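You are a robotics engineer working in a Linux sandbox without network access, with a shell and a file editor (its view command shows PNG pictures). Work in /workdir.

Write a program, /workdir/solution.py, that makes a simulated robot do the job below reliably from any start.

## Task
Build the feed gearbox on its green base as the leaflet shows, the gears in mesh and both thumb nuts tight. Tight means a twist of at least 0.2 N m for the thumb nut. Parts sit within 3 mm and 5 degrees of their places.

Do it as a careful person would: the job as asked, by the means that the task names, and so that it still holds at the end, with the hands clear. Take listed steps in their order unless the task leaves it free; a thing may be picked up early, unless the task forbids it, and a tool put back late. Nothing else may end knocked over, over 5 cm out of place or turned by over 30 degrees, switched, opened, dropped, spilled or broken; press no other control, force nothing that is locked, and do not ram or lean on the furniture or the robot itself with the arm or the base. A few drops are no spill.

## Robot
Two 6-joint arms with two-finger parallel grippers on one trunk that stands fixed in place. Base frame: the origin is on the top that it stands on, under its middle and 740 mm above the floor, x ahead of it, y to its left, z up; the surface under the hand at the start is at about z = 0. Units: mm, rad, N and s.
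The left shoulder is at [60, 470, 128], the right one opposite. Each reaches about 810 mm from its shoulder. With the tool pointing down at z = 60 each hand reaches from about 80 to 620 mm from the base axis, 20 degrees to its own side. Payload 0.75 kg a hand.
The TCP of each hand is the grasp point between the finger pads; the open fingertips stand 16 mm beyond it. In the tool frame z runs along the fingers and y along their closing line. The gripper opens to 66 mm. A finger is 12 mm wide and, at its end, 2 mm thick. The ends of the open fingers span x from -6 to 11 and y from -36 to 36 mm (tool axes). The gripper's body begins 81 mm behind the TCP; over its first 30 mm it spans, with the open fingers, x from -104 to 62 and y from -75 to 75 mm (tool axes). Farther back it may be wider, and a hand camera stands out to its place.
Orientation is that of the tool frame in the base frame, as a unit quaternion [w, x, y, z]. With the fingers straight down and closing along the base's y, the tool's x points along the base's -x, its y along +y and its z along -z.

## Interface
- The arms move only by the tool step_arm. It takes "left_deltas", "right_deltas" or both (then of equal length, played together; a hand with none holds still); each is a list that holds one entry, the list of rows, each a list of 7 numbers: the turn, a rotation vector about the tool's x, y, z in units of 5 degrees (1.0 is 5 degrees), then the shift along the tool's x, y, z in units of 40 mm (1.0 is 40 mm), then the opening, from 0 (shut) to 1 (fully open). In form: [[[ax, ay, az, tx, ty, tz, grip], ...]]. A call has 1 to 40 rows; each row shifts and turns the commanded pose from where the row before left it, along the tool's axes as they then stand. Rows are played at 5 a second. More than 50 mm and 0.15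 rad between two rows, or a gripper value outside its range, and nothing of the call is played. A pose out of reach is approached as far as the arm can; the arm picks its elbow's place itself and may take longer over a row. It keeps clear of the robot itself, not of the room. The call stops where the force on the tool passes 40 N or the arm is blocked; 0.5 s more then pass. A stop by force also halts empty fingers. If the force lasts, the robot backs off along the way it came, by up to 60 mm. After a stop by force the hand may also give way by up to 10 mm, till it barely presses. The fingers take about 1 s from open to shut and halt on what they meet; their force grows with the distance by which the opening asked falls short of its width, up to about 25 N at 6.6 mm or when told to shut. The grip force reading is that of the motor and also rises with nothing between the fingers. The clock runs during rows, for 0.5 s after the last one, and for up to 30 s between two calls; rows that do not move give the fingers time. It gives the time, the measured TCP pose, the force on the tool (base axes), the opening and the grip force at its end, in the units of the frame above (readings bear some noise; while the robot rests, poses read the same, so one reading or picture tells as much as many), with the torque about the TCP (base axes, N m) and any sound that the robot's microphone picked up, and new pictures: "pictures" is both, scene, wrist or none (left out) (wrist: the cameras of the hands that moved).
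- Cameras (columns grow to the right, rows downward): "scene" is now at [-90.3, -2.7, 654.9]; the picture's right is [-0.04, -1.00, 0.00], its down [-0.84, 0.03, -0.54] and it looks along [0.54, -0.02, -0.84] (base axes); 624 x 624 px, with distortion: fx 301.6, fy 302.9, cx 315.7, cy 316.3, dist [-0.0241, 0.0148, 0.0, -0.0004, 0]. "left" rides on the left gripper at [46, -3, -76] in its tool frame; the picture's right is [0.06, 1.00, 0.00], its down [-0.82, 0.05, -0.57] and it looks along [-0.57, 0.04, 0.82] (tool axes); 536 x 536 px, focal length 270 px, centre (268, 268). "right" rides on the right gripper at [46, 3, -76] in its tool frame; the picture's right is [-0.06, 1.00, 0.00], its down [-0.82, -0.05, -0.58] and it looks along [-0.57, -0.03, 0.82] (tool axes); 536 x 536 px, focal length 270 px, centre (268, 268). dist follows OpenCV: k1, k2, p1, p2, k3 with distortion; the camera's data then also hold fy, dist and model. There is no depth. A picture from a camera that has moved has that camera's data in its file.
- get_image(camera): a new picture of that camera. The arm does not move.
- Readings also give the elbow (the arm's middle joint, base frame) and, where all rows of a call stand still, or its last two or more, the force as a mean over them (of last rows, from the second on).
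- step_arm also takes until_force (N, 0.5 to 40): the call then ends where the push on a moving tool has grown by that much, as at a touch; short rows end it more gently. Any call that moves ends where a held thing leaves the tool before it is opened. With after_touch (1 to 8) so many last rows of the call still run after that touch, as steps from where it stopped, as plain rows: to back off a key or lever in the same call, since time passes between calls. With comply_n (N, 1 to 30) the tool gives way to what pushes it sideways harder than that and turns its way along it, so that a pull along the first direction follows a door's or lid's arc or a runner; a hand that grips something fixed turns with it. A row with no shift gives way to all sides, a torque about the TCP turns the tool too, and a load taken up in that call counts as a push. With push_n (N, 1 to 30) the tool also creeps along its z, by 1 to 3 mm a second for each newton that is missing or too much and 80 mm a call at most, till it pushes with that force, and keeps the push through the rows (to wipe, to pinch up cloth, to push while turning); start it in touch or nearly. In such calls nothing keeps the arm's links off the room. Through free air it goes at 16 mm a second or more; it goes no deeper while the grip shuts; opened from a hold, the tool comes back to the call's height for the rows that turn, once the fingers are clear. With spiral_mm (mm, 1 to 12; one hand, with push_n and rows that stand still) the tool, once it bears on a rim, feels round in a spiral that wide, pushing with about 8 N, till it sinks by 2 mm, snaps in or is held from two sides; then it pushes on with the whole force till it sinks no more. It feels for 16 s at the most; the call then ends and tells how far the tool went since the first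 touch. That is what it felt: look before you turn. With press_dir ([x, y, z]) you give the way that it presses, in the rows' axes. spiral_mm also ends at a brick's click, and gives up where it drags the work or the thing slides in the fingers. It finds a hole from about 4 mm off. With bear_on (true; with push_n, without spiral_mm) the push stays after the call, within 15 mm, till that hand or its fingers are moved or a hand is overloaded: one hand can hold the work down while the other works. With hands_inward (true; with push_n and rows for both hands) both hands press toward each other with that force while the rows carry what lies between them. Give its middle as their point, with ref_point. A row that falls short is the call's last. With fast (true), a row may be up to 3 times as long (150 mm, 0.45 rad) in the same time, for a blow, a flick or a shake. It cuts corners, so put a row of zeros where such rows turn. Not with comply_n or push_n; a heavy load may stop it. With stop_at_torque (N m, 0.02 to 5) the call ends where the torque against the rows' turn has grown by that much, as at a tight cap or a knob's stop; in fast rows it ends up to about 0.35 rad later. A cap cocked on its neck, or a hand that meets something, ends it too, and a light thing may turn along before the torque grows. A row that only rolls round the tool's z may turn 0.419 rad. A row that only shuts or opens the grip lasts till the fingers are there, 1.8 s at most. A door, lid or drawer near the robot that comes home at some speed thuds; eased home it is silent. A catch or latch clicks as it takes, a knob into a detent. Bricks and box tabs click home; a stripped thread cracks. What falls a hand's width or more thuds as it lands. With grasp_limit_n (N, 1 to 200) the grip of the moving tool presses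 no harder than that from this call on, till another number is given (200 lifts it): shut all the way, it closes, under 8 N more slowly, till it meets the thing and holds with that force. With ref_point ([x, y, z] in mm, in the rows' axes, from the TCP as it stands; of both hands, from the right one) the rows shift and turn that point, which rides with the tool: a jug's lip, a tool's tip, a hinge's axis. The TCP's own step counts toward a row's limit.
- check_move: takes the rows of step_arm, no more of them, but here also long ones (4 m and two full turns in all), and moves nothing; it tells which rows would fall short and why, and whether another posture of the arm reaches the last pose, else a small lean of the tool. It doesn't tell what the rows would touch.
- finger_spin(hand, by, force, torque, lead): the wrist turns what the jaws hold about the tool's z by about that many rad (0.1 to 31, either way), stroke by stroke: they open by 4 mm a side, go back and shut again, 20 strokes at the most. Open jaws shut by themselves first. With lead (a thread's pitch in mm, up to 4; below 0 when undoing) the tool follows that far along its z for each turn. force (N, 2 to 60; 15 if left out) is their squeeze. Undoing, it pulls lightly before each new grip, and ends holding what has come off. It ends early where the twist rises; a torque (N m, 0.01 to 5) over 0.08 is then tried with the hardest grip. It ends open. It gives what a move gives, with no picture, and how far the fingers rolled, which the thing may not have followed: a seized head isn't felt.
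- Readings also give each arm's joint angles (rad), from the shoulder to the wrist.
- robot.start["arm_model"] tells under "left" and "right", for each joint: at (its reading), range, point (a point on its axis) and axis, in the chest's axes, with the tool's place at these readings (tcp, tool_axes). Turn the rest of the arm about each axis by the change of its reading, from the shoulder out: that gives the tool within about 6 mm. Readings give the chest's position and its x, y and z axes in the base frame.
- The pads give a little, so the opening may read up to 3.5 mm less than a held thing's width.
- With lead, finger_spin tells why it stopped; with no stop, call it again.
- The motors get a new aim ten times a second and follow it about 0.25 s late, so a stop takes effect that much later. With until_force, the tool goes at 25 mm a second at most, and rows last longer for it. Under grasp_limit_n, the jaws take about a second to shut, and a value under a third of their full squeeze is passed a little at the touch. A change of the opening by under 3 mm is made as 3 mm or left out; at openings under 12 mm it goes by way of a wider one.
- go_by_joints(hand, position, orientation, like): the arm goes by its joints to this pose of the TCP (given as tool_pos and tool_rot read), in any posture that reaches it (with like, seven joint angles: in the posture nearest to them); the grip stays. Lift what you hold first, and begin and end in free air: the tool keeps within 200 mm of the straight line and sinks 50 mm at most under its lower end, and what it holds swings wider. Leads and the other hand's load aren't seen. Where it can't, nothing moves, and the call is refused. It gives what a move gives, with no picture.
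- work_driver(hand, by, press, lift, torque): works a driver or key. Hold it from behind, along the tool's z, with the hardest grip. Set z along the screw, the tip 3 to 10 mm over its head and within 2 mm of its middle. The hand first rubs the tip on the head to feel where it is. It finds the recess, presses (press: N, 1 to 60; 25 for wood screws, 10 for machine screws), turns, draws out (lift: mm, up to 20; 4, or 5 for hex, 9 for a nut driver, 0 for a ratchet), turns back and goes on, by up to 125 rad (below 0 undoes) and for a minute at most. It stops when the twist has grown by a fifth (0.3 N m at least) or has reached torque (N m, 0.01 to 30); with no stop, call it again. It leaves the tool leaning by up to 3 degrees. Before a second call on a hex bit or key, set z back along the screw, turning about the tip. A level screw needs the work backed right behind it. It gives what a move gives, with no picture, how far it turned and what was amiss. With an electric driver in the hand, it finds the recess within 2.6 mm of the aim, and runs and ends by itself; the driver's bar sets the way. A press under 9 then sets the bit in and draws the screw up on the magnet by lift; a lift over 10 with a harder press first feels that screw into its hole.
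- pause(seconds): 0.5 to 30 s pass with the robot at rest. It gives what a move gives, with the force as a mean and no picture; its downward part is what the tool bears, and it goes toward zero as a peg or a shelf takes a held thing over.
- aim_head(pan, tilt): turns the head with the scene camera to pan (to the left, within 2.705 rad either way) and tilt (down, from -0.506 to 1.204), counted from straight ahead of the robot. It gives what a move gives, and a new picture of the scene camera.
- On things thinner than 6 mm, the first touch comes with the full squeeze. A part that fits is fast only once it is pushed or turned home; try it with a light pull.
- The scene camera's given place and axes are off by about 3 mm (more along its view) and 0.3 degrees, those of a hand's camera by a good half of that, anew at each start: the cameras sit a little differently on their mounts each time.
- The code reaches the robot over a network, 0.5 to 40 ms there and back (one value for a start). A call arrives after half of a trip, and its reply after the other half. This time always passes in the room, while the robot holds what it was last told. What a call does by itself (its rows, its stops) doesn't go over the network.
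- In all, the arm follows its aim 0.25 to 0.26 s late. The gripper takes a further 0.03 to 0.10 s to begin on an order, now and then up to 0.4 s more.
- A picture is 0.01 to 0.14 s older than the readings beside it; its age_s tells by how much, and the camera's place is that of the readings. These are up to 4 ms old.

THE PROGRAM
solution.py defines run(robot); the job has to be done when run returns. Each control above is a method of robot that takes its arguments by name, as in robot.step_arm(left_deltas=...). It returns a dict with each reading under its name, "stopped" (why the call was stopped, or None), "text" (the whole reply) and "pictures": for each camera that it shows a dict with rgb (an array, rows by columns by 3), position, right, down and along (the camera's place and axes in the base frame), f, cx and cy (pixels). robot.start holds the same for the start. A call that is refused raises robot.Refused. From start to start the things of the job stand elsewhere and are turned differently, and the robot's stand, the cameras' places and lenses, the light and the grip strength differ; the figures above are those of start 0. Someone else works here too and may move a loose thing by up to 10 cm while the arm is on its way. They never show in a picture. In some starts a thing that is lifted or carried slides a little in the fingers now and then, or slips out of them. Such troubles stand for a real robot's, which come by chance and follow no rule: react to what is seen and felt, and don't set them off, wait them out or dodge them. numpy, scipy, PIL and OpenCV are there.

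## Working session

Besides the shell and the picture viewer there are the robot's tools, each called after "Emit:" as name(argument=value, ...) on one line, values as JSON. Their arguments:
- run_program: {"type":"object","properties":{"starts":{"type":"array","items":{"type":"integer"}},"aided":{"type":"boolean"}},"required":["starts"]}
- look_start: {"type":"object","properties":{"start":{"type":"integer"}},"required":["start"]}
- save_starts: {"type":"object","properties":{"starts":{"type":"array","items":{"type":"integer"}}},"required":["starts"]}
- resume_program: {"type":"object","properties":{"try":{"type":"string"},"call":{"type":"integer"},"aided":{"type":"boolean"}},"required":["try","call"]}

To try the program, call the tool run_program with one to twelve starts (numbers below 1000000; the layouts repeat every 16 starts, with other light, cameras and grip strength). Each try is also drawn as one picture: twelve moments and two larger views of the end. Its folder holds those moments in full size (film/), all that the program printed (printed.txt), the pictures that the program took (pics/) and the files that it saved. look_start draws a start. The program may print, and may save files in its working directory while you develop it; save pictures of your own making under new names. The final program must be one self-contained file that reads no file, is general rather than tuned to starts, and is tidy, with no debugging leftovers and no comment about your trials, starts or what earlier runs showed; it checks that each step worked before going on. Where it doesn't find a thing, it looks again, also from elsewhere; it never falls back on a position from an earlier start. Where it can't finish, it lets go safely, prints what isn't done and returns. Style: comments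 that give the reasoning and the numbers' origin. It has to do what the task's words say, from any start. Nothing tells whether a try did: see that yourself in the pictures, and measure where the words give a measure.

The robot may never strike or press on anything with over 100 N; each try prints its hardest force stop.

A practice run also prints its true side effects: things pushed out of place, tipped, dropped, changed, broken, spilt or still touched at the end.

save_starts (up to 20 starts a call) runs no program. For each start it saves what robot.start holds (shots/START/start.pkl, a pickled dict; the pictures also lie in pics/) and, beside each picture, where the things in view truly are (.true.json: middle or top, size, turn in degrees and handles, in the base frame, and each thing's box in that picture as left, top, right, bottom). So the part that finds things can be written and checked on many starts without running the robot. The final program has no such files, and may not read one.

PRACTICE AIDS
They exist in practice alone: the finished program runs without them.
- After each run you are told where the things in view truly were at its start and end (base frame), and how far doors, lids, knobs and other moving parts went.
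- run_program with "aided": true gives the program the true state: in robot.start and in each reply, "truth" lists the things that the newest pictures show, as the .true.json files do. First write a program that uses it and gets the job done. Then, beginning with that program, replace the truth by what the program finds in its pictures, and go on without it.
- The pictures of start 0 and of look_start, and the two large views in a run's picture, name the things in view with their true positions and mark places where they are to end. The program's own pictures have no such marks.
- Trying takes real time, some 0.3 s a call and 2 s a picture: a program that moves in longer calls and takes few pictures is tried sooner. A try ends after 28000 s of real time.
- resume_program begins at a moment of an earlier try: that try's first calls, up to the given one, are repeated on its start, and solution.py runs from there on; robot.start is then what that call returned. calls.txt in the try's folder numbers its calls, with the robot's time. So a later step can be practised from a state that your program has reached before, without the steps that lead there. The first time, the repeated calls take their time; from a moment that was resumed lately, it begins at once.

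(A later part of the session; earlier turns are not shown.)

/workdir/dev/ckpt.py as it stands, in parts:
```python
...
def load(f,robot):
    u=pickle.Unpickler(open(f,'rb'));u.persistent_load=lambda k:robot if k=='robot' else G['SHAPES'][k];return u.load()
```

Emit:
run_program(starts=[1060,1061,1062,1063,1064,1065,1066,1067,1068,1069,1070,1071])

```text
start 1060: the program ran to its end; ended at 1214 s after 429 calls; force stops 0; side effects: none; picture: runs/062_start1060/film.png
truly, at the start (base frame, mm): gear shaft middle [320.0, 406.0, 38.0], turned -70.0 degrees; flanged bush middle [260.0, 384.0, 30.0], turned -70.0 degrees; gear shaft middle [339.0, 353.0, 38.0], turned -70.0 degrees; flanged bush middle [279.0, 331.0, 30.0], turned -70.0 degrees; gear shaft middle [358.0, 300.0, 38.0], turned -70.0 degrees; flanged bush middle [298.0, 279.0, 30.0], turned -70.0 degrees; small pinion middle [193.0, -246.0, 23.0], turned -95.0 degrees; double gear middle [407.0, -164.0, 13.0], turned 145.0 degrees; spacer collar middle [94.0, -102.0, 7.0], turned 20.0 degrees; output gear middle [393.0, -307.0, 6.0], turned -23.0 degrees; bearing plate middle [383.0, 56.0, 25.0], turned -95.0 degrees; thumb nut middle [274.0, -234.0, 19.0], turned 122.0 degrees; thumb nut middle [186.0, -169.0, 19.0], turned -155.0 degrees; gear board middle [260.0, -150.0, 5.0], turned -90.0 degrees; gearbox base middle [230.0, 100.0, 35.0], turned -90.0 degrees; plate rest middle [383.0, 56.0, 10.0], turned -95.0 degrees
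truly, at the end (base frame, mm): gear shaft middle [230.0, 60.0, 40.0], turned -121.0 degrees; flanged bush middle [230.0, 59.0, 59.0], turned -119.0 degrees; gear shaft middle [230.0, 140.0, 40.0], turned -105.0 degrees; flanged bush middle [230.0, 140.0, 59.0], turned -99.0 degrees; gear shaft middle [230.0, 100.0, 40.0], turned -104.0 degrees; flanged bush middle [230.0, 100.0, 59.0], turned -90.0 degrees; small pinion middle [230.0, 141.0, 35.0], turned -178.0 degrees; double gear middle [230.0, 100.0, 35.0], turned 166.0 degrees; output gear middle [230.0, 59.0, 42.0], turned 8.0 degrees; bearing plate middle [230.0, 100.0, 54.0], turned -90.0 degrees; thumb nut middle [230.0, 8.0, 68.0], turned -66.0 degrees; thumb nut middle [230.0, 192.0, 68.0], turned -141.0 degrees; shaft board middle [307.0, 343.0, 10.0], turned -70.0 degrees; gear board middle [260.0, -150.0, 5.0], turned -90.0 degrees; leaflet middle [560.0, 185.0, 133.0], turned -96.0 degrees; gearbox base middle [230.0, 100.0, 35.0], turned -90.0 degrees
Trouble with the plate: it slipped out of the fingers.
The gearbox is built, with both nuts tight.

start 1061: the program ran to its end; ended at 1216 s after 424 calls; force stops 0; side effects: none; picture: runs/062_start1061/film.png
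truly, at the start (base frame, mm): gear shaft middle [288.0, 329.0, 38.0], turned -84.0 degrees; flanged bush middle [224.0, 323.0, 30.0], turned -84.0 degrees; gear shaft middle [293.0, 274.0, 38.0], turned -84.0 degrees; flanged bush middle [229.0, 268.0, 30.0], turned -84.0 degrees; gear shaft middle [298.0, 218.0, 38.0], turned -84.0 degrees; flanged bush middle [235.0, 212.0, 30.0], turned -84.0 degrees; small pinion middle [374.0, 204.0, 13.0], turned -109.0 degrees; double gear middle [72.0, -327.0, 13.0], turned -11.0 degrees; spacer collar middle [330.0, -269.0, 17.0], turned 139.0 degrees; output gear middle [75.0, -113.0, 6.0], turned 44.0 degrees; bearing plate middle [377.0, -6.0, 25.0], turned -90.0 degrees; thumb nut middle [448.0, -114.0, 9.0], turned -129.0 degrees; thumb nut middle [418.0, -292.0, 9.0], turned 136.0 degrees; plate rest middle [377.0, -6.0, 10.0], turned -90.0 degrees; gearbox base middle [230.0, 0.0, 35.0], turned -90.0 degrees; leaflet middle [584.0, -52.0, 133.0], turned -90.0 degrees
truly, at the end (base frame, mm): gear shaft middle [230.0, -41.0, 40.0], turned -135.0 degrees; flanged bush middle [230.0, -41.0, 59.0], turned -120.0 degrees; gear shaft middle [230.0, 40.0, 40.0], turned -122.0 degrees; flanged bush middle [230.0, 40.0, 59.0], turned -90.0 degrees; gear shaft middle [230.0, 0.0, 40.0], turned -120.0 degrees; flanged bush middle [230.0, -1.0, 59.0], turned -90.0 degrees; small pinion middle [230.0, 40.0, 35.0], turned -129.0 degrees; double gear middle [230.0, 0.0, 35.0], turned 14.0 degrees; output gear middle [230.0, -41.0, 42.0], turned 75.0 degrees; bearing plate middle [230.0, 0.0, 54.0], turned -90.0 degrees; thumb nut middle [230.0, 92.0, 68.0], turned -121.0 degrees; thumb nut middle [230.0, -92.0, 68.0],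 turned -62.0 degrees; shaft board middle [260.0, 271.0, 10.0], turned -84.0 degrees; gear board middle [260.0, -250.0, 5.0], turned -90.0 degrees
The gearbox is built, with both nuts tight.

start 1062: the program ran to its end; ended at 1205 s after 429 calls; force stops 0; side effects: none; picture: runs/062_start1062/film.png
truly, at the start (base frame, mm): gear shaft middle [327.0, 213.0, 38.0], turned -92.0 degrees; flanged bush middle [263.0, 216.0, 30.0], turned -92.0 degrees; gear shaft middle [325.0, 157.0, 38.0], turned -92.0 degrees; flanged bush middle [261.0, 160.0, 30.0], turned -92.0 degrees; gear shaft middle [323.0, 101.0, 38.0], turned -92.0 degrees; flanged bush middle [259.0, 104.0, 30.0], turned -92.0 degrees; small pinion middle [263.0, -276.0, 23.0], turned 99.0 degrees; double gear middle [166.0, -271.0, 19.0], turned -19.0 degrees; spacer collar middle [211.0, -352.0, 17.0], turned 2.0 degrees; output gear middle [239.0, -440.0, 16.0], turned -126.0 degrees; bearing plate middle [343.0, -77.0, 25.0], turned -80.0 degrees; thumb nut middle [365.0, -302.0, 9.0], turned 32.0 degrees; thumb nut middle [413.0, -484.0, 9.0], turned -98.0 degrees; gear board middle [260.0, -350.0, 5.0], turned -90.0 degrees; leaflet middle [513.0, -155.0, 133.0], turned -91.0 degrees; shaft board middle [293.0, 158.0, 10.0], turned -92.0 degrees
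truly, at the end (base frame, mm): gear shaft middle [230.0, -140.0, 40.0], turned -122.0 degrees; flanged bush middle [230.0, -140.0, 59.0], turned 37.0 degrees; gear shaft middle [230.0, -60.0, 40.0], turned -119.0 degrees; flanged bush middle [230.0, -60.0, 59.0], turned 1.0 degrees; gear shaft middle [230.0, -100.0, 40.0], turned -112.0 degrees; flanged bush middle [230.0, -100.0, 59.0], turned 31.0 degrees; small pinion middle [230.0, -60.0, 35.0], turned 107.0 degrees; double gear middle [230.0, -100.0, 35.0], turned 39.0 degrees; output gear middle [230.0, -140.0, 42.0], turned -76.0 degrees; bearing plate middle [230.0, -100.0, 54.0], turned -90.0 degrees; thumb nut middle [230.0, -8.0, 68.0], turned 135.0 degrees; thumb nut middle [230.0, -192.0, 68.0], turned 96.0 degrees; gear board middle [260.0, -350.0, 5.0], turned -90.0 degrees; shaft board middle [292.0, 159.0, 10.0], turned -91.0 degrees; leaflet middle [513.0, -155.0, 133.0], turned -91.0 degrees; gearbox base middle [230.0, -100.0, 35.0], turned -90.0 degrees
The gearbox is built, with both nuts tight.

start 1063: the program ran to its end; ended at 1206 s after 410 calls; force stops 0; side effects: none; picture: runs/062_start1063/film.png
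truly, at the start (base frame, mm): gear shaft middle [215.0, 268.0, 38.0], turned -115.0 degrees; flanged bush middle [157.0, 295.0, 30.0], turned -115.0 degrees; gear shaft middle [192.0, 217.0, 38.0], turned -115.0 degrees; flanged bush middle [134.0, 244.0, 30.0], turned -115.0 degrees; gear shaft middle [168.0, 167.0, 38.0], turned -115.0 degrees; flanged bush middle [110.0, 194.0, 30.0], turned -115.0 degrees; small pinion middle [423.0, -116.0, 13.0], turned -101.0 degrees; double gear middle [209.0, -323.0, 23.0], turned -138.0 degrees; spacer collar middle [230.0, -240.0, 17.0], turned 82.0 degrees; output gear middle [388.0, -293.0, 6.0], turned -1.0 degrees; bearing plate middle [346.0, 8.0, 25.0], turned -100.0 degrees; thumb nut middle [379.0, -204.0, 9.0], turned -6.0 degrees; thumb nut middle [370.0, -353.0, 9.0], turned -105.0 degrees; plate rest middle [346.0, 8.0, 10.0], turned -100.0 degrees; gear board middle [260.0, -250.0, 5.0], turned -90.0 degrees; gearbox base middle [230.0, 0.0, 35.0], turned -90.0 degrees
truly, at the end (base frame, mm): flanged bush middle [230.0, -41.0, 59.0], turned -135.0 degrees; gear shaft middle [230.0, 40.0, 40.0], turned -122.0 degrees; flanged bush middle [230.0, 40.0, 59.0], turned -120.0 degrees; flanged bush middle [230.0, 0.0, 59.0], turned -106.0 degrees; small pinion middle [230.0, 40.0, 35.0], turned -119.0 degrees; double gear middle [230.0, 0.0, 35.0], turned -116.0 degrees; output gear middle [230.0, -41.0, 42.0], turned 35.0 degrees; bearing plate middle [230.0, 0.0, 54.0], turned -90.0 degrees; thumb nut middle [231.0, 92.0, 68.0], turned 38.0 degrees; thumb nut middle [230.0, -92.0, 68.0], turned 70.0 degrees; gear board middle [260.0, -250.0, 5.0], turned -90.0 degrees; shaft board middle [162.0, 231.0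, 10.0], turned -115.0 degrees
The gearbox is built, with both nuts tight.

start 1064: the program ran to its end; ended at 1302 s after 451 calls; force stops 0; side effects: none; picture: runs/062_start1064/film.png
truly, at the start (base frame, mm): gear shaft middle [160.0, 317.0, 38.0], turned -78.0 degrees; flanged bush middle [97.0, 304.0, 30.0], turned -78.0 degrees; gear shaft middle [172.0, 263.0, 38.0], turned -78.0 degrees; flanged bush middle [109.0, 249.0, 30.0], turned -78.0 degrees; gear shaft middle [184.0, 208.0, 38.0], turned -78.0 degrees; flanged bush middle [121.0, 194.0, 30.0], turned -78.0 degrees; small pinion middle [26.0, -252.0, 13.0], turned -87.0 degrees; double gear middle [107.0, -42.0, 13.0], turned 5.0 degrees; spacer collar middle [286.0, -149.0, 17.0], turned -118.0 degrees; output gear middle [396.0, -212.0, 6.0], turned -129.0 degrees; bearing plate middle [355.0, 65.0, 25.0], turned -96.0 degrees; thumb nut middle [372.0, -128.0, 9.0], turned 41.0 degrees; thumb nut middle [388.0, -289.0, 9.0], turned 99.0 degrees; plate rest middle [355.0, 65.0, 10.0], turned -96.0 degrees; gearbox base middle [230.0, 0.0, 35.0], turned -90.0 degrees; gear board middle [238.0, -252.0, 5.0], turned -91.0 degrees
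truly, at the end (base frame, mm): gear shaft middle [230.0, -40.0, 40.0], turned -121.0 degrees; flanged bush middle [230.0, -40.0, 59.0], turned 16.0 degrees; gear shaft middle [231.0, 40.0, 40.0], turned -89.0 degrees; flanged bush middle [231.0, 40.0, 59.0], turned -60.0 degrees; gear shaft middle [230.0, 0.0, 40.0], turned -91.0 degrees; flanged bush middle [230.0, 0.0, 59.0], turned -75.0 degrees; small pinion middle [231.0, 40.0, 35.0], turned -82.0 degrees; double gear middle [230.0, 0.0, 35.0], turned -39.0 degrees; output gear middle [230.0, -40.0, 42.0], turned -91.0 degrees; bearing plate middle [230.0, 0.0, 54.0], turned -90.0 degrees; thumb nut middle [231.0, 92.0, 68.0], turned 84.0 degrees; thumb nut middle [230.0, -92.0, 68.0], turned -106.0 degrees; gear board middle [238.0, -252.0, 5.0], turned -91.0 degrees; shaft board middle [140.0, 257.0, 10.0], turned -77.0 degrees
Trouble with the nut: it slipped out of the fingers.
The gearbox is built, with both nuts tight.

start 1065: the program ran to its end; ended at 1210 s after 424 calls; force stops 0; side effects: none; picture: runs/062_start1065/film.png
truly, at the start (base frame, mm): gear shaft middle [173.0, 337.0, 38.0], turned -91.0 degrees; flanged bush middle [109.0, 338.0, 30.0], turned -91.0 degrees; gear shaft middle [172.0, 281.0, 38.0], turned -91.0 degrees; flanged bush middle [108.0, 282.0, 30.0], turned -91.0 degrees; gear shaft middle [171.0, 225.0, 38.0], turned -91.0 degrees; flanged bush middle [107.0, 226.0, 30.0], turned -91.0 degrees; small pinion middle [391.0, -90.0, 13.0], turned -51.0 degrees; double gear middle [187.0, -130.0, 22.0], turned 139.0 degrees; spacer collar middle [436.0, -231.0, 7.0], turned -123.0 degrees; output gear middle [107.0, -261.0, 6.0], turned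 -5.0 degrees; bearing plate middle [359.0, 68.0, 25.0], turned -69.0 degrees; thumb nut middle [168.0, -276.0, 9.0], turned 13.0 degrees; thumb nut middle [403.0, -154.0, 9.0], turned -46.0 degrees; gear board middle [269.0, -198.0, 5.0], turned -90.0 degrees; plate rest middle [359.0, 68.0, 10.0], turned -69.0 degrees; gearbox base middle [230.0, 50.0, 35.0], turned -90.0 degrees
truly, at the end (base frame, mm): flanged bush middle [230.0, 10.0, 59.0], turned -45.0 degrees; gear shaft middle [230.0, 90.0, 40.0], turned -91.0 degrees; flanged bush middle [230.0, 90.0, 59.0], turned -75.0 degrees; flanged bush middle [230.0, 50.0, 59.0], turned -74.0 degrees; double gear middle [230.0, 50.0, 35.0], turned 61.0 degrees; output gear middle [230.0, 10.0, 42.0], turned -5.0 degrees; bearing plate middle [230.0, 50.0, 54.0], turned -90.0 degrees; thumb nut middle [230.0, -42.0, 68.0], turned 163.0 degrees; thumb nut middle [230.0, 142.0, 68.0], turned 1.0 degrees; shaft board middle [140.0, 282.0, 10.0], turned -91.0 degrees; gear board middle [269.0, -198.0, 5.0], turned -90.0 degrees
The gearbox is built, with both nuts tight.

start 1066: the program ran to its end; ended at 1208 s after 404 calls; force stops 0; side effects: none; picture: runs/062_start1066/film.png
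truly, at the start (base frame, mm): gear shaft middle [350.0, 284.0, 38.0], turned -77.0 degrees; flanged bush middle [288.0, 269.0, 30.0], turned -77.0 degrees; gear shaft middle [363.0, 229.0, 38.0], turned -77.0 degrees; flanged bush middle [301.0, 215.0, 30.0], turned -77.0 degrees; gear shaft middle [376.0, 174.0, 38.0], turned -77.0 degrees; flanged bush middle [313.0, 160.0, 30.0], turned -77.0 degrees; small pinion middle [91.0, -264.0, 13.0], turned 85.0 degrees; double gear middle [82.0, -169.0, 13.0], turned 78.0 degrees; spacer collar middle [96.0, -44.0, 7.0], turned 18.0 degrees; output gear middle [174.0, -341.0, 13.0], turned 134.0 degrees; bearing plate middle [375.0, -2.0, 25.0], turned -101.0 degrees; thumb nut middle [419.0, -249.0, 9.0], turned 145.0 degrees; thumb nut middle [460.0, -387.0, 9.0], turned -153.0 degrees; plate rest middle [375.0, -2.0, 10.0], turned -101.0 degrees; gearbox base middle [230.0, 0.0, 35.0], turned -90.0 degrees; gear board middle [260.0, -250.0, 5.0], turned -90.0 degrees
truly, at the end (base frame, mm): gear shaft middle [230.0, -41.0, 40.0], turned -113.0 degrees; flanged bush middle [230.0, -41.0, 59.0], turned -105.0 degrees; gear shaft middle [230.0, 40.0, 40.0], turned -122.0 degrees; flanged bush middle [230.0, 40.0, 59.0], turned -104.0 degrees; gear shaft middle [230.0, 0.0, 40.0], turned -106.0 degrees; flanged bush middle [230.0, 0.0, 59.0], turned -105.0 degrees; small pinion middle [230.0, 40.0, 35.0], turned 83.0 degrees; double gear middle [230.0, 0.0, 35.0], turned 38.0 degrees; output gear middle [230.0, -41.0, 42.0], turned -131.0 degrees; bearing plate middle [230.0, 0.0, 54.0], turned -90.0 degrees; thumb nut middle [230.0, 92.0, 68.0], turned -156.0 degrees; thumb nut middle [230.0, -92.0, 68.0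], turned 18.0 degrees; gear board middle [260.0, -250.0, 5.0], turned -90.0 degrees; shaft board middle [331.0, 222.0, 10.0], turned -77.0 degrees
The gearbox is built, with both nuts tight.

start 1067: the program ran to its end; ended at 1204 s after 418 calls; force stops 0; side effects: none; picture: runs/062_start1067/film.png
truly, at the start (base frame, mm): gear shaft middle [280.0, 317.0, 38.0], turned -103.0 degrees; flanged bush middle [217.0, 332.0, 30.0], turned -103.0 degrees; gear shaft middle [267.0, 263.0, 38.0], turned -103.0 degrees; flanged bush middle [205.0, 277.0, 30.0], turned -103.0 degrees; gear shaft middle [254.0, 208.0, 38.0], turned -103.0 degrees; flanged bush middle [192.0, 223.0, 30.0], turned -103.0 degrees; small pinion middle [377.0, -232.0, 13.0], turned 33.0 degrees; double gear middle [51.0, -224.0, 13.0], turned -12.0 degrees; spacer collar middle [35.0, -154.0, 7.0], turned 130.0 degrees; output gear middle [250.0, -275.0, 16.0], turned -99.0 degrees; bearing plate middle [346.0, -6.0, 25.0], turned -83.0 degrees; thumb nut middle [427.0, -317.0, 9.0], turned 115.0 degrees; thumb nut middle [247.0, -414.0, 9.0], turned 48.0 degrees; plate rest middle [346.0, -6.0, 10.0], turned -83.0 degrees; gearbox base middle [230.0, 0.0, 35.0], turned -90.0 degrees; leaflet middle [597.0, -5.0, 133.0], turned -77.0 degrees
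truly, at the end (base frame, mm): gear shaft middle [229.0, -40.0, 40.0], turned -153.0 degrees; flanged bush middle [229.0, -41.0, 59.0], turned -136.0 degrees; gear shaft middle [230.0, 40.0, 40.0], turned -122.0 degrees; flanged bush middle [230.0, 40.0, 59.0], turned -121.0 degrees; gear shaft middle [230.0, 0.0, 40.0], turned -121.0 degrees; flanged bush middle [230.0, 0.0, 59.0], turned -106.0 degrees; small pinion middle [230.0, 40.0, 35.0], turned 73.0 degrees; double gear middle [230.0, 0.0, 35.0], turned -40.0 degrees; output gear middle [229.0, -40.0, 42.0], turned -75.0 degrees; bearing plate middle [230.0, 0.0, 54.0], turned -91.0 degrees; thumb nut middle [230.0, 92.0, 68.0], turned 176.0 degrees; thumb nut middle [229.0, -92.0, 68.0], turned -141.0 degrees; shaft board middle [235.0, 270.0, 10.0], turned -103.0 degrees; gear board middle [260.0, -250.0, 5.0], turned -90.0 degrees
The gearbox is built, with both nuts tight.

start 1068: the program ran to its end; ended at 1174 s after 408 calls; force stops 0; side effects: none; picture: runs/062_start1068/film.png
truly, at the start (base frame, mm): gear shaft middle [271.0, 335.0, 38.0], turned -67.0 degrees; flanged bush middle [212.0, 310.0, 30.0], turned -67.0 degrees; gear shaft middle [293.0, 284.0, 38.0], turned -67.0 degrees; flanged bush middle [234.0, 259.0, 30.0], turned -67.0 degrees; gear shaft middle [315.0, 232.0, 38.0], turned -67.0 degrees; flanged bush middle [256.0, 207.0, 30.0], turned -67.0 degrees; small pinion middle [384.0, -117.0, 13.0], turned -108.0 degrees; double gear middle [265.0, -391.0, 19.0], turned 25.0 degrees; spacer collar middle [279.0, -271.0, 17.0], turned 84.0 degrees; output gear middle [83.0, -306.0, 6.0], turned 106.0 degrees; bearing plate middle [355.0,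 38.0, 25.0], turned -116.0 degrees; thumb nut middle [439.0, -257.0, 9.0], turned 140.0 degrees; thumb nut middle [283.0, -193.0, 19.0], turned -51.0 degrees; shaft board middle [264.0, 271.0, 10.0], turned -67.0 degrees; gear board middle [316.0, -278.0, 5.0], turned -103.0 degrees; plate rest middle [355.0, 38.0, 10.0], turned -116.0 degrees
truly, at the end (base frame, mm): gear shaft middle [230.0, -40.0, 40.0], turned -105.0 degrees; flanged bush middle [230.0, -41.0, 59.0], turned -90.0 degrees; gear shaft middle [230.0, 40.0, 40.0], turned -104.0 degrees; flanged bush middle [230.0, 40.0, 59.0], turned -90.0 degrees; gear shaft middle [230.0, 0.0, 40.0], turned -107.0 degrees; flanged bush middle [230.0, 0.0, 59.0], turned -90.0 degrees; small pinion middle [230.0, 40.0, 35.0], turned -75.0 degrees; double gear middle [230.0, 0.0, 35.0], turned 13.0 degrees; output gear middle [230.0, -40.0, 42.0], turned 104.0 degrees; bearing plate middle [230.0, 0.0, 54.0], turned -90.0 degrees; thumb nut middle [230.0, -92.0, 68.0], turned -48.0 degrees; thumb nut middle [230.0, 92.0, 68.0], turned -6.0 degrees; gear board middle [316.0, -278.0, 5.0], turned -103.0 degrees; shaft board middle [263.0, 272.0, 10.0], turned -66.0 degrees
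The gearbox is built, with both nuts tight.

start 1069: the program ran to its end; ended at 1216 s after 436 calls; force stops 0; side effects: none; picture: runs/062_start1069/film.png
truly, at the start (base frame, mm): gear shaft middle [304.0, 386.0, 38.0], turned -89.0 degrees; flanged bush middle [240.0, 385.0, 30.0], turned -89.0 degrees; gear shaft middle [305.0, 330.0, 38.0], turned -89.0 degrees; flanged bush middle [241.0, 329.0, 30.0], turned -89.0 degrees; gear shaft middle [306.0, 274.0, 38.0], turned -89.0 degrees; flanged bush middle [242.0, 273.0, 30.0], turned -89.0 degrees; small pinion middle [401.0, -69.0, 13.0], turned -35.0 degrees; double gear middle [406.0, -211.0, 13.0], turned -22.0 degrees; spacer collar middle [25.0, -230.0, 7.0], turned 92.0 degrees; output gear middle [120.0, -113.0, 6.0], turned -58.0 degrees; bearing plate middle [379.0, 109.0, 25.0], turned -79.0 degrees; thumb nut middle [266.0, -237.0, 19.0], turned -62.0 degrees; thumb nut middle [137.0, -317.0, 9.0], turned 114.0 degrees; gear board middle [270.0, -133.0, 5.0], turned -92.0 degrees; plate rest middle [379.0, 109.0, 10.0], turned -79.0 degrees; gearbox base middle [230.0, 100.0, 35.0], turned -90.0 degrees
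truly, at the end (base frame, mm): gear shaft middle [230.0, 60.0, 40.0], turned -137.0 degrees; flanged bush middle [230.0, 60.0, 59.0], turned -135.0 degrees; gear shaft middle [230.0, 140.0, 40.0], turned -136.0 degrees; flanged bush middle [230.0, 140.0, 59.0], turned -104.0 degrees; gear shaft middle [230.0, 100.0, 40.0], turned -121.0 degrees; flanged bush middle [230.0, 100.0, 59.0], turned -90.0 degrees; small pinion middle [230.0, 140.0, 35.0], turned -52.0 degrees; double gear middle [230.0, 100.0, 35.0], turned 14.0 degrees; output gear middle [230.0, 60.0, 42.0], turned -47.0 degrees; bearing plate middle [230.0, 100.0, 54.0], turned -90.0 degrees; thumb nut middle [230.0, 192.0, 68.0], turned -16.0 degrees; thumb nut middle [230.0, 8.0, 68.0], turned -112.0 degrees; shaft board middle [273.0, 331.0, 10.0], turned -89.0 degrees; gear board middle [270.0, -133.0, 5.0], turned -92.0 degrees; gearbox base middle [230.0, 100.0, 35.0], turned -90.0 degrees; plate rest middle [379.0, 109.0, 10.0], turned -79.0 degrees
The gearbox is built, with both nuts tight.

start 1070: the program ran to its end; ended at 1346 s after 460 calls; force stops 0; side effects: none; picture: runs/062_start1070/film.png
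truly, at the start (base frame, mm): gear shaft middle [202.0, 223.0, 38.0], turned -94.0 degrees; flanged bush middle [138.0, 226.0, 30.0], turned -94.0 degrees; gear shaft middle [198.0, 167.0, 38.0], turned -94.0 degrees; flanged bush middle [134.0, 171.0, 30.0], turned -94.0 degrees; gear shaft middle [195.0, 111.0, 38.0], turned -94.0 degrees; flanged bush middle [131.0, 115.0, 30.0], turned -94.0 degrees; small pinion middle [473.0, -302.0, 13.0], turned -167.0 degrees; double gear middle [315.0, -353.0, 23.0], turned 49.0 degrees; spacer collar middle [375.0, -266.0, 7.0], turned -129.0 degrees; output gear middle [10.0, -169.0, 6.0], turned -125.0 degrees; bearing plate middle [352.0, -63.0, 25.0], turned -112.0 degrees; thumb nut middle [193.0, -474.0, 9.0], turned 73.0 degrees; thumb nut middle [387.0, -326.0, 9.0], turned 178.0 degrees; plate rest middle [352.0, -63.0, 10.0], turned -112.0 degrees; gearbox base middle [230.0, -100.0, 35.0], turned -90.0 degrees; shaft board middle [166.0, 169.0, 10.0], turned -94.0 degrees
truly, at the end (base frame, mm): gear shaft middle [229.0, -140.0, 40.0], turned 179.0 degrees; flanged bush middle [229.0, -141.0, 59.0], turned 45.0 degrees; gear shaft middle [230.0, -60.0, 40.0], turned -112.0 degrees; flanged bush middle [230.0, -60.0, 59.0], turned 150.0 degrees; gear shaft middle [230.0, -100.0, 40.0], turned -107.0 degrees; flanged bush middle [229.0, -100.0, 59.0], turned -121.0 degrees; small pinion middle [230.0, -60.0, 35.0], turned -65.0 degrees; double gear middle [229.0, -100.0, 35.0], turned 90.0 degrees; output gear middle [229.0, -141.0, 42.0], turned -33.0 degrees; bearing plate middle [230.0, -100.0, 54.0], turned -91.0 degrees; thumb nut middle [229.0, -192.0, 68.0], turned -105.0 degrees; thumb nut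 middle [231.0, -8.0, 68.0], turned -18.0 degrees; gear board middle [260.0, -350.0, 5.0], turned -90.0 degrees; shaft board middle [166.0, 169.0, 10.0], turned -93.0 degrees; gearbox base middle [230.0, -100.0, 35.0], turned -91.0 degrees
The gearbox is built, with both nuts tight.

start 1071: the program ran to its end; ended at 1261 s after 432 calls; force stops 0; side effects: none; picture: runs/062_start1071/film.png
truly, at the start (base frame, mm): gear shaft middle [322.0, 316.0, 38.0], turned -121.0 degrees; flanged bush middle [267.0, 349.0, 30.0], turned -121.0 degrees; gear shaft middle [293.0, 268.0, 38.0], turned -121.0 degrees; flanged bush middle [238.0, 301.0, 30.0], turned -121.0 degrees; gear shaft middle [264.0, 220.0, 38.0], turned -121.0 degrees; flanged bush middle [209.0, 253.0, 30.0], turned -121.0 degrees; small pinion middle [367.0, 73.0, 13.0], turned -164.0 degrees; double gear middle [322.0, -144.0, 13.0], turned -171.0 degrees; spacer collar middle [236.0, -395.0, 7.0], turned -151.0 degrees; output gear middle [276.0, -258.0, 6.0], turned 160.0 degrees; bearing plate middle [285.0, 41.0, 25.0], turned -91.0 degrees; thumb nut middle [179.0, -195.0, 19.0], turned 95.0 degrees; thumb nut middle [109.0, -140.0, 19.0], turned -8.0 degrees; leaflet middle [527.0, 29.0, 133.0], turned -86.0 degrees; plate rest middle [285.0, 41.0, 10.0], turned -91.0 degrees; gearbox base middle [180.0, 50.0, 35.0], turned -90.0 degrees
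truly, at the end (base frame, mm): gear shaft middle [180.0, 10.0, 40.0], turned -173.0 degrees; flanged bush middle [180.0, 10.0, 59.0], turned -165.0 degrees; gear shaft middle [181.0, 90.0, 40.0], turned -152.0 degrees; flanged bush middle [181.0, 90.0, 59.0], turned -150.0 degrees; gear shaft middle [180.0, 50.0, 40.0], turned -151.0 degrees; flanged bush middle [180.0, 50.0, 59.0], turned -135.0 degrees; small pinion middle [181.0, 90.0, 35.0], turned -179.0 degrees; double gear middle [180.0, 50.0, 35.0], turned -167.0 degrees; output gear middle [180.0, 10.0, 42.0], turned -160.0 degrees; bearing plate middle [180.0, 50.0, 54.0], turned -91.0 degrees; thumb nut middle [180.0, -42.0, 68.0], turned -133.0 degrees; thumb nut middle [181.0, 142.0, 68.0], turned 118.0 degrees; shaft board middle [265.0, 285.0, 10.0], turned -121.0 degrees; gear board middle [128.0, -219.0, 5.0], turned -92.0 degrees
Trouble with the double gear: it slipped out of the fingers.
The gearbox is built, with both nuts tight.
```

```bash
cd /workdir; cmp solution.py runs/062_start1071/solution.py && echo "solution.py is the file of run 062"; cat > /tmp/chk3.py <<'EOF'
import glob,json,numpy as np,cv2
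base={1060:(230,100),1061:(230,0),1062:(230,-100),1063:(230,0),1064:(230,0),1065:(230,50),1066:(230,0),1067:(230,0),1068:(230,0),1069:(230,100),1070:(230,-100),1071:(180,50)}
T=[]
for s,(x,y) in base.items():
    def px(c,p):
        d=np.array(p,float)-c['position'];z=d@c['along'];return c['cx']+c['f']*(d@c['right'])/z,c['cy']+c['f']*(d@c['down'])/z,z
    best=None
    for f in sorted(glob.glob(f'runs/062_start{s}/pics/*.png')):
        if 'scene' in f: continue
        c=json.load(open(f[:-4]+'.json'));a=px(c,[x,y-40.3,32]);b=px(c,[x,y+40.3,32])
        if not all(20<u<516 and 20<v<516 and 40<z<260 for u,v,z in(a,b)): continue
        im=cv2.imread(f);h=cv2.cvtColor(cv2.GaussianBlur(im,(0,0),1),cv2.COLOR_BGR2HSV)
        def frac(p,m):
            r=int(c['f']*22/p[2]);return m[max(int(p[1])-r,0):int(p[1])+r,max(int(p[0])-r,0):int(p[0])+r].mean()
        red=frac(a,((h[...,0]<6)|(h[...,0]>172))&(h[...,1]>150)&(h[...,2]>40));yel=frac(b,(h[...,0]>17)&(h[...,0]<32)&(h[...,1]>150)&(h[...,2]>30))
        if red>0.03 and yel>0.03 and (best is None or min(red,yel)>best[0]): best=(min(red,yel),f,px(c,[x,y,36]),im)
    if best is None: print(s,'none');T.append(np.zeros((300,400,3),np.uint8));continue
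    _,f,(u,v,z),im=best;k=z/100;print(s,f)
    t=cv2.warpAffine(im,np.array([[k,0,200-k*u],[0,k,150-k*v]]),(400,300),flags=cv2.INTER_CUBIC)
    t=np.uint8(np.clip((t/255.)**0.7*255,0,255));cv2.putText(t,str(s),(4,18),0,0.6,(0,255,255),2);T.append(t)
cv2.imwrite('/tmp/before_plate_062.png',np.vstack([np.hstack(T[i:i+4]) for i in (0,4,8)]))
EOF
python3 /tmp/chk3.py; cat runs/062_*/printed.txt | sort | uniq -c
```

```text
solution.py is the file of run 062
1060 runs/062_start1060/pics/170_right.png
1061 runs/062_start1061/pics/166_right.png
1062 runs/062_start1062/pics/173_right.png
1063 runs/062_start1063/pics/178_right.png
1064 runs/062_start1064/pics/179_right.png
1065 runs/062_start1065/pics/166_right.png
1066 runs/062_start1066/pics/151_right.png
1067 runs/062_start1067/pics/169_right.png
1068 runs/062_start1068/pics/176_right.png
1069 runs/062_start1069/pics/146_right.png
1070 runs/062_start1070/pics/170_right.png
1071 runs/062_start1071/pics/181_right.png
     12 The gearbox is built, with both nuts tight.
      1 Trouble with the double gear: it slipped out of the fingers.
      1 Trouble with the nut: it slipped out of the fingers.
      1 Trouble with the plate: it slipped out of the fingers.
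```

View /tmp/before_plate_062.png

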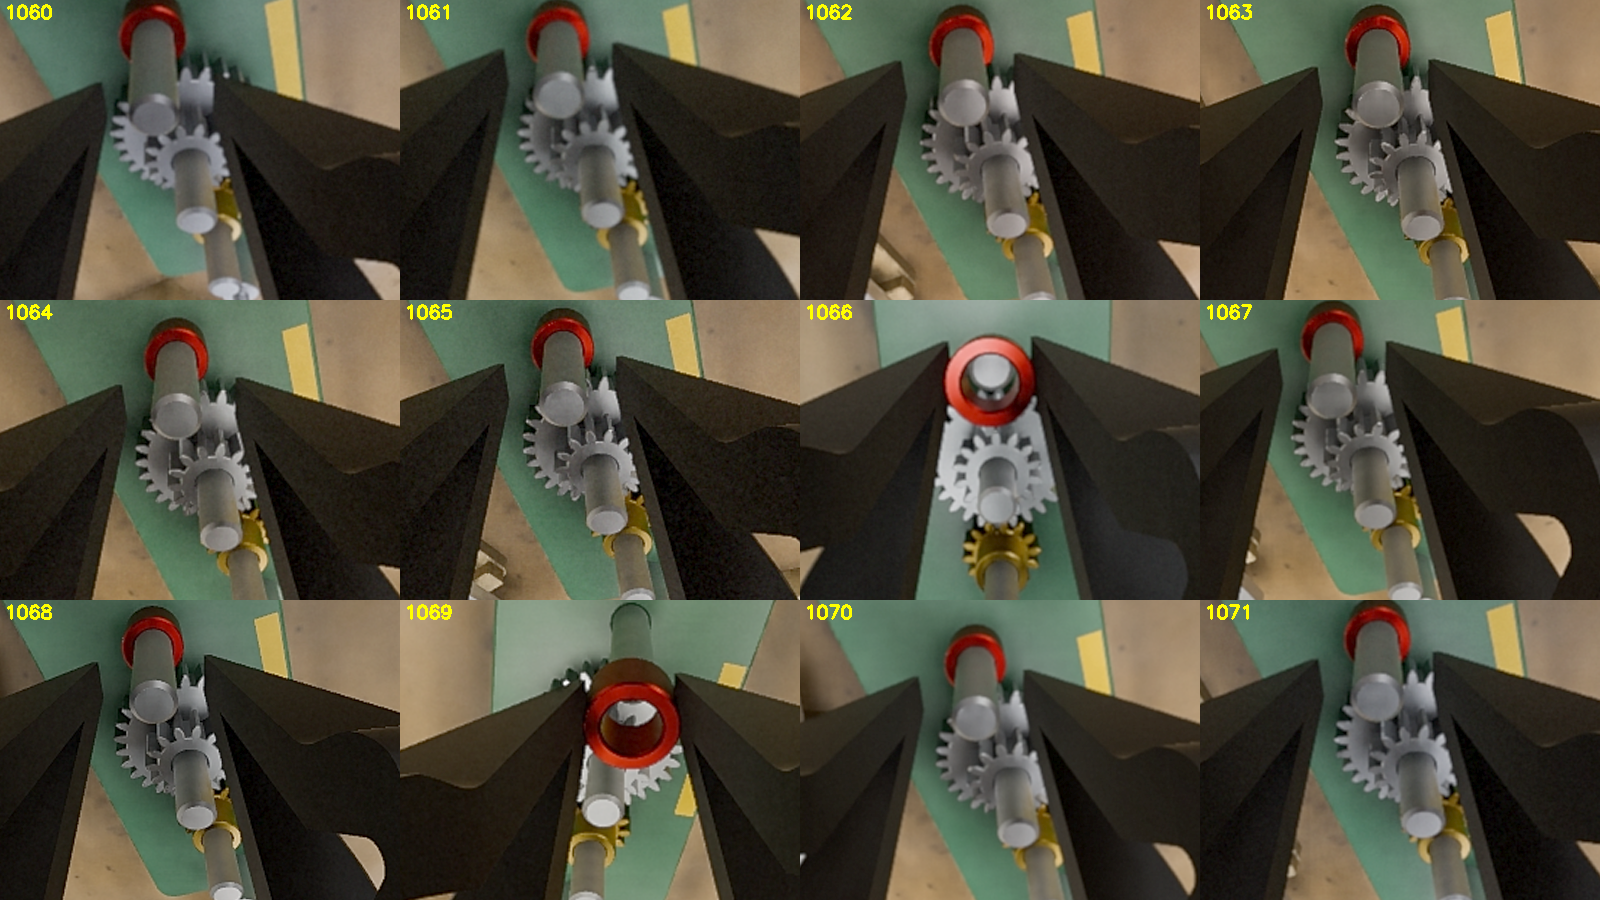

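```bash
cd /workdir; python3 -c "
import glob,cv2,numpy as np
T=[]
for s,n in ((1066,151),(1069,146)):
    fs=[f for f in sorted(glob.glob(f'runs/062_start{s}/pics/*.png')) if int(f.split('/')[-1][:3])>n]
    for f in [fs[i-1] for i,g in enumerate(fs) if i and 'scene' in g and 'scene' not in fs[i-1]][:2]:
        t=np.uint8((cv2.imread(f)[60:480,68:468]/255.)**0.7*255);cv2.putText(t,f[14:],(4,18),0,0.6,(0,255,255),2);T.append(t)
cv2.imwrite('/tmp/two_062.png',np.hstack(T))"; cmp solution.py dev/final_e.py && echo final; rm -rf __pycache__
```

```text
final
```

View /tmp/two_062.png

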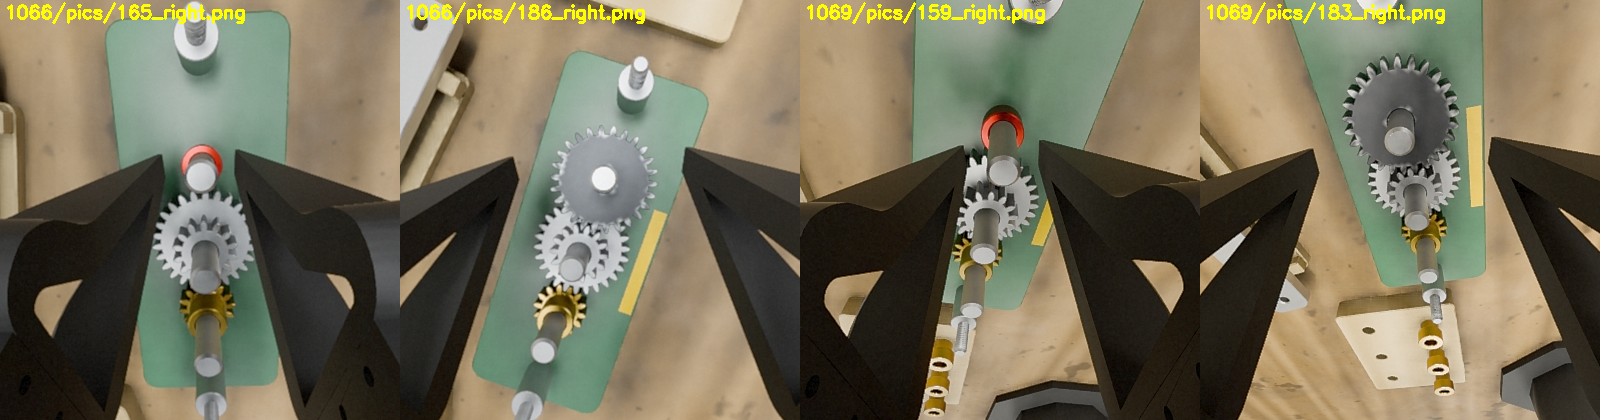

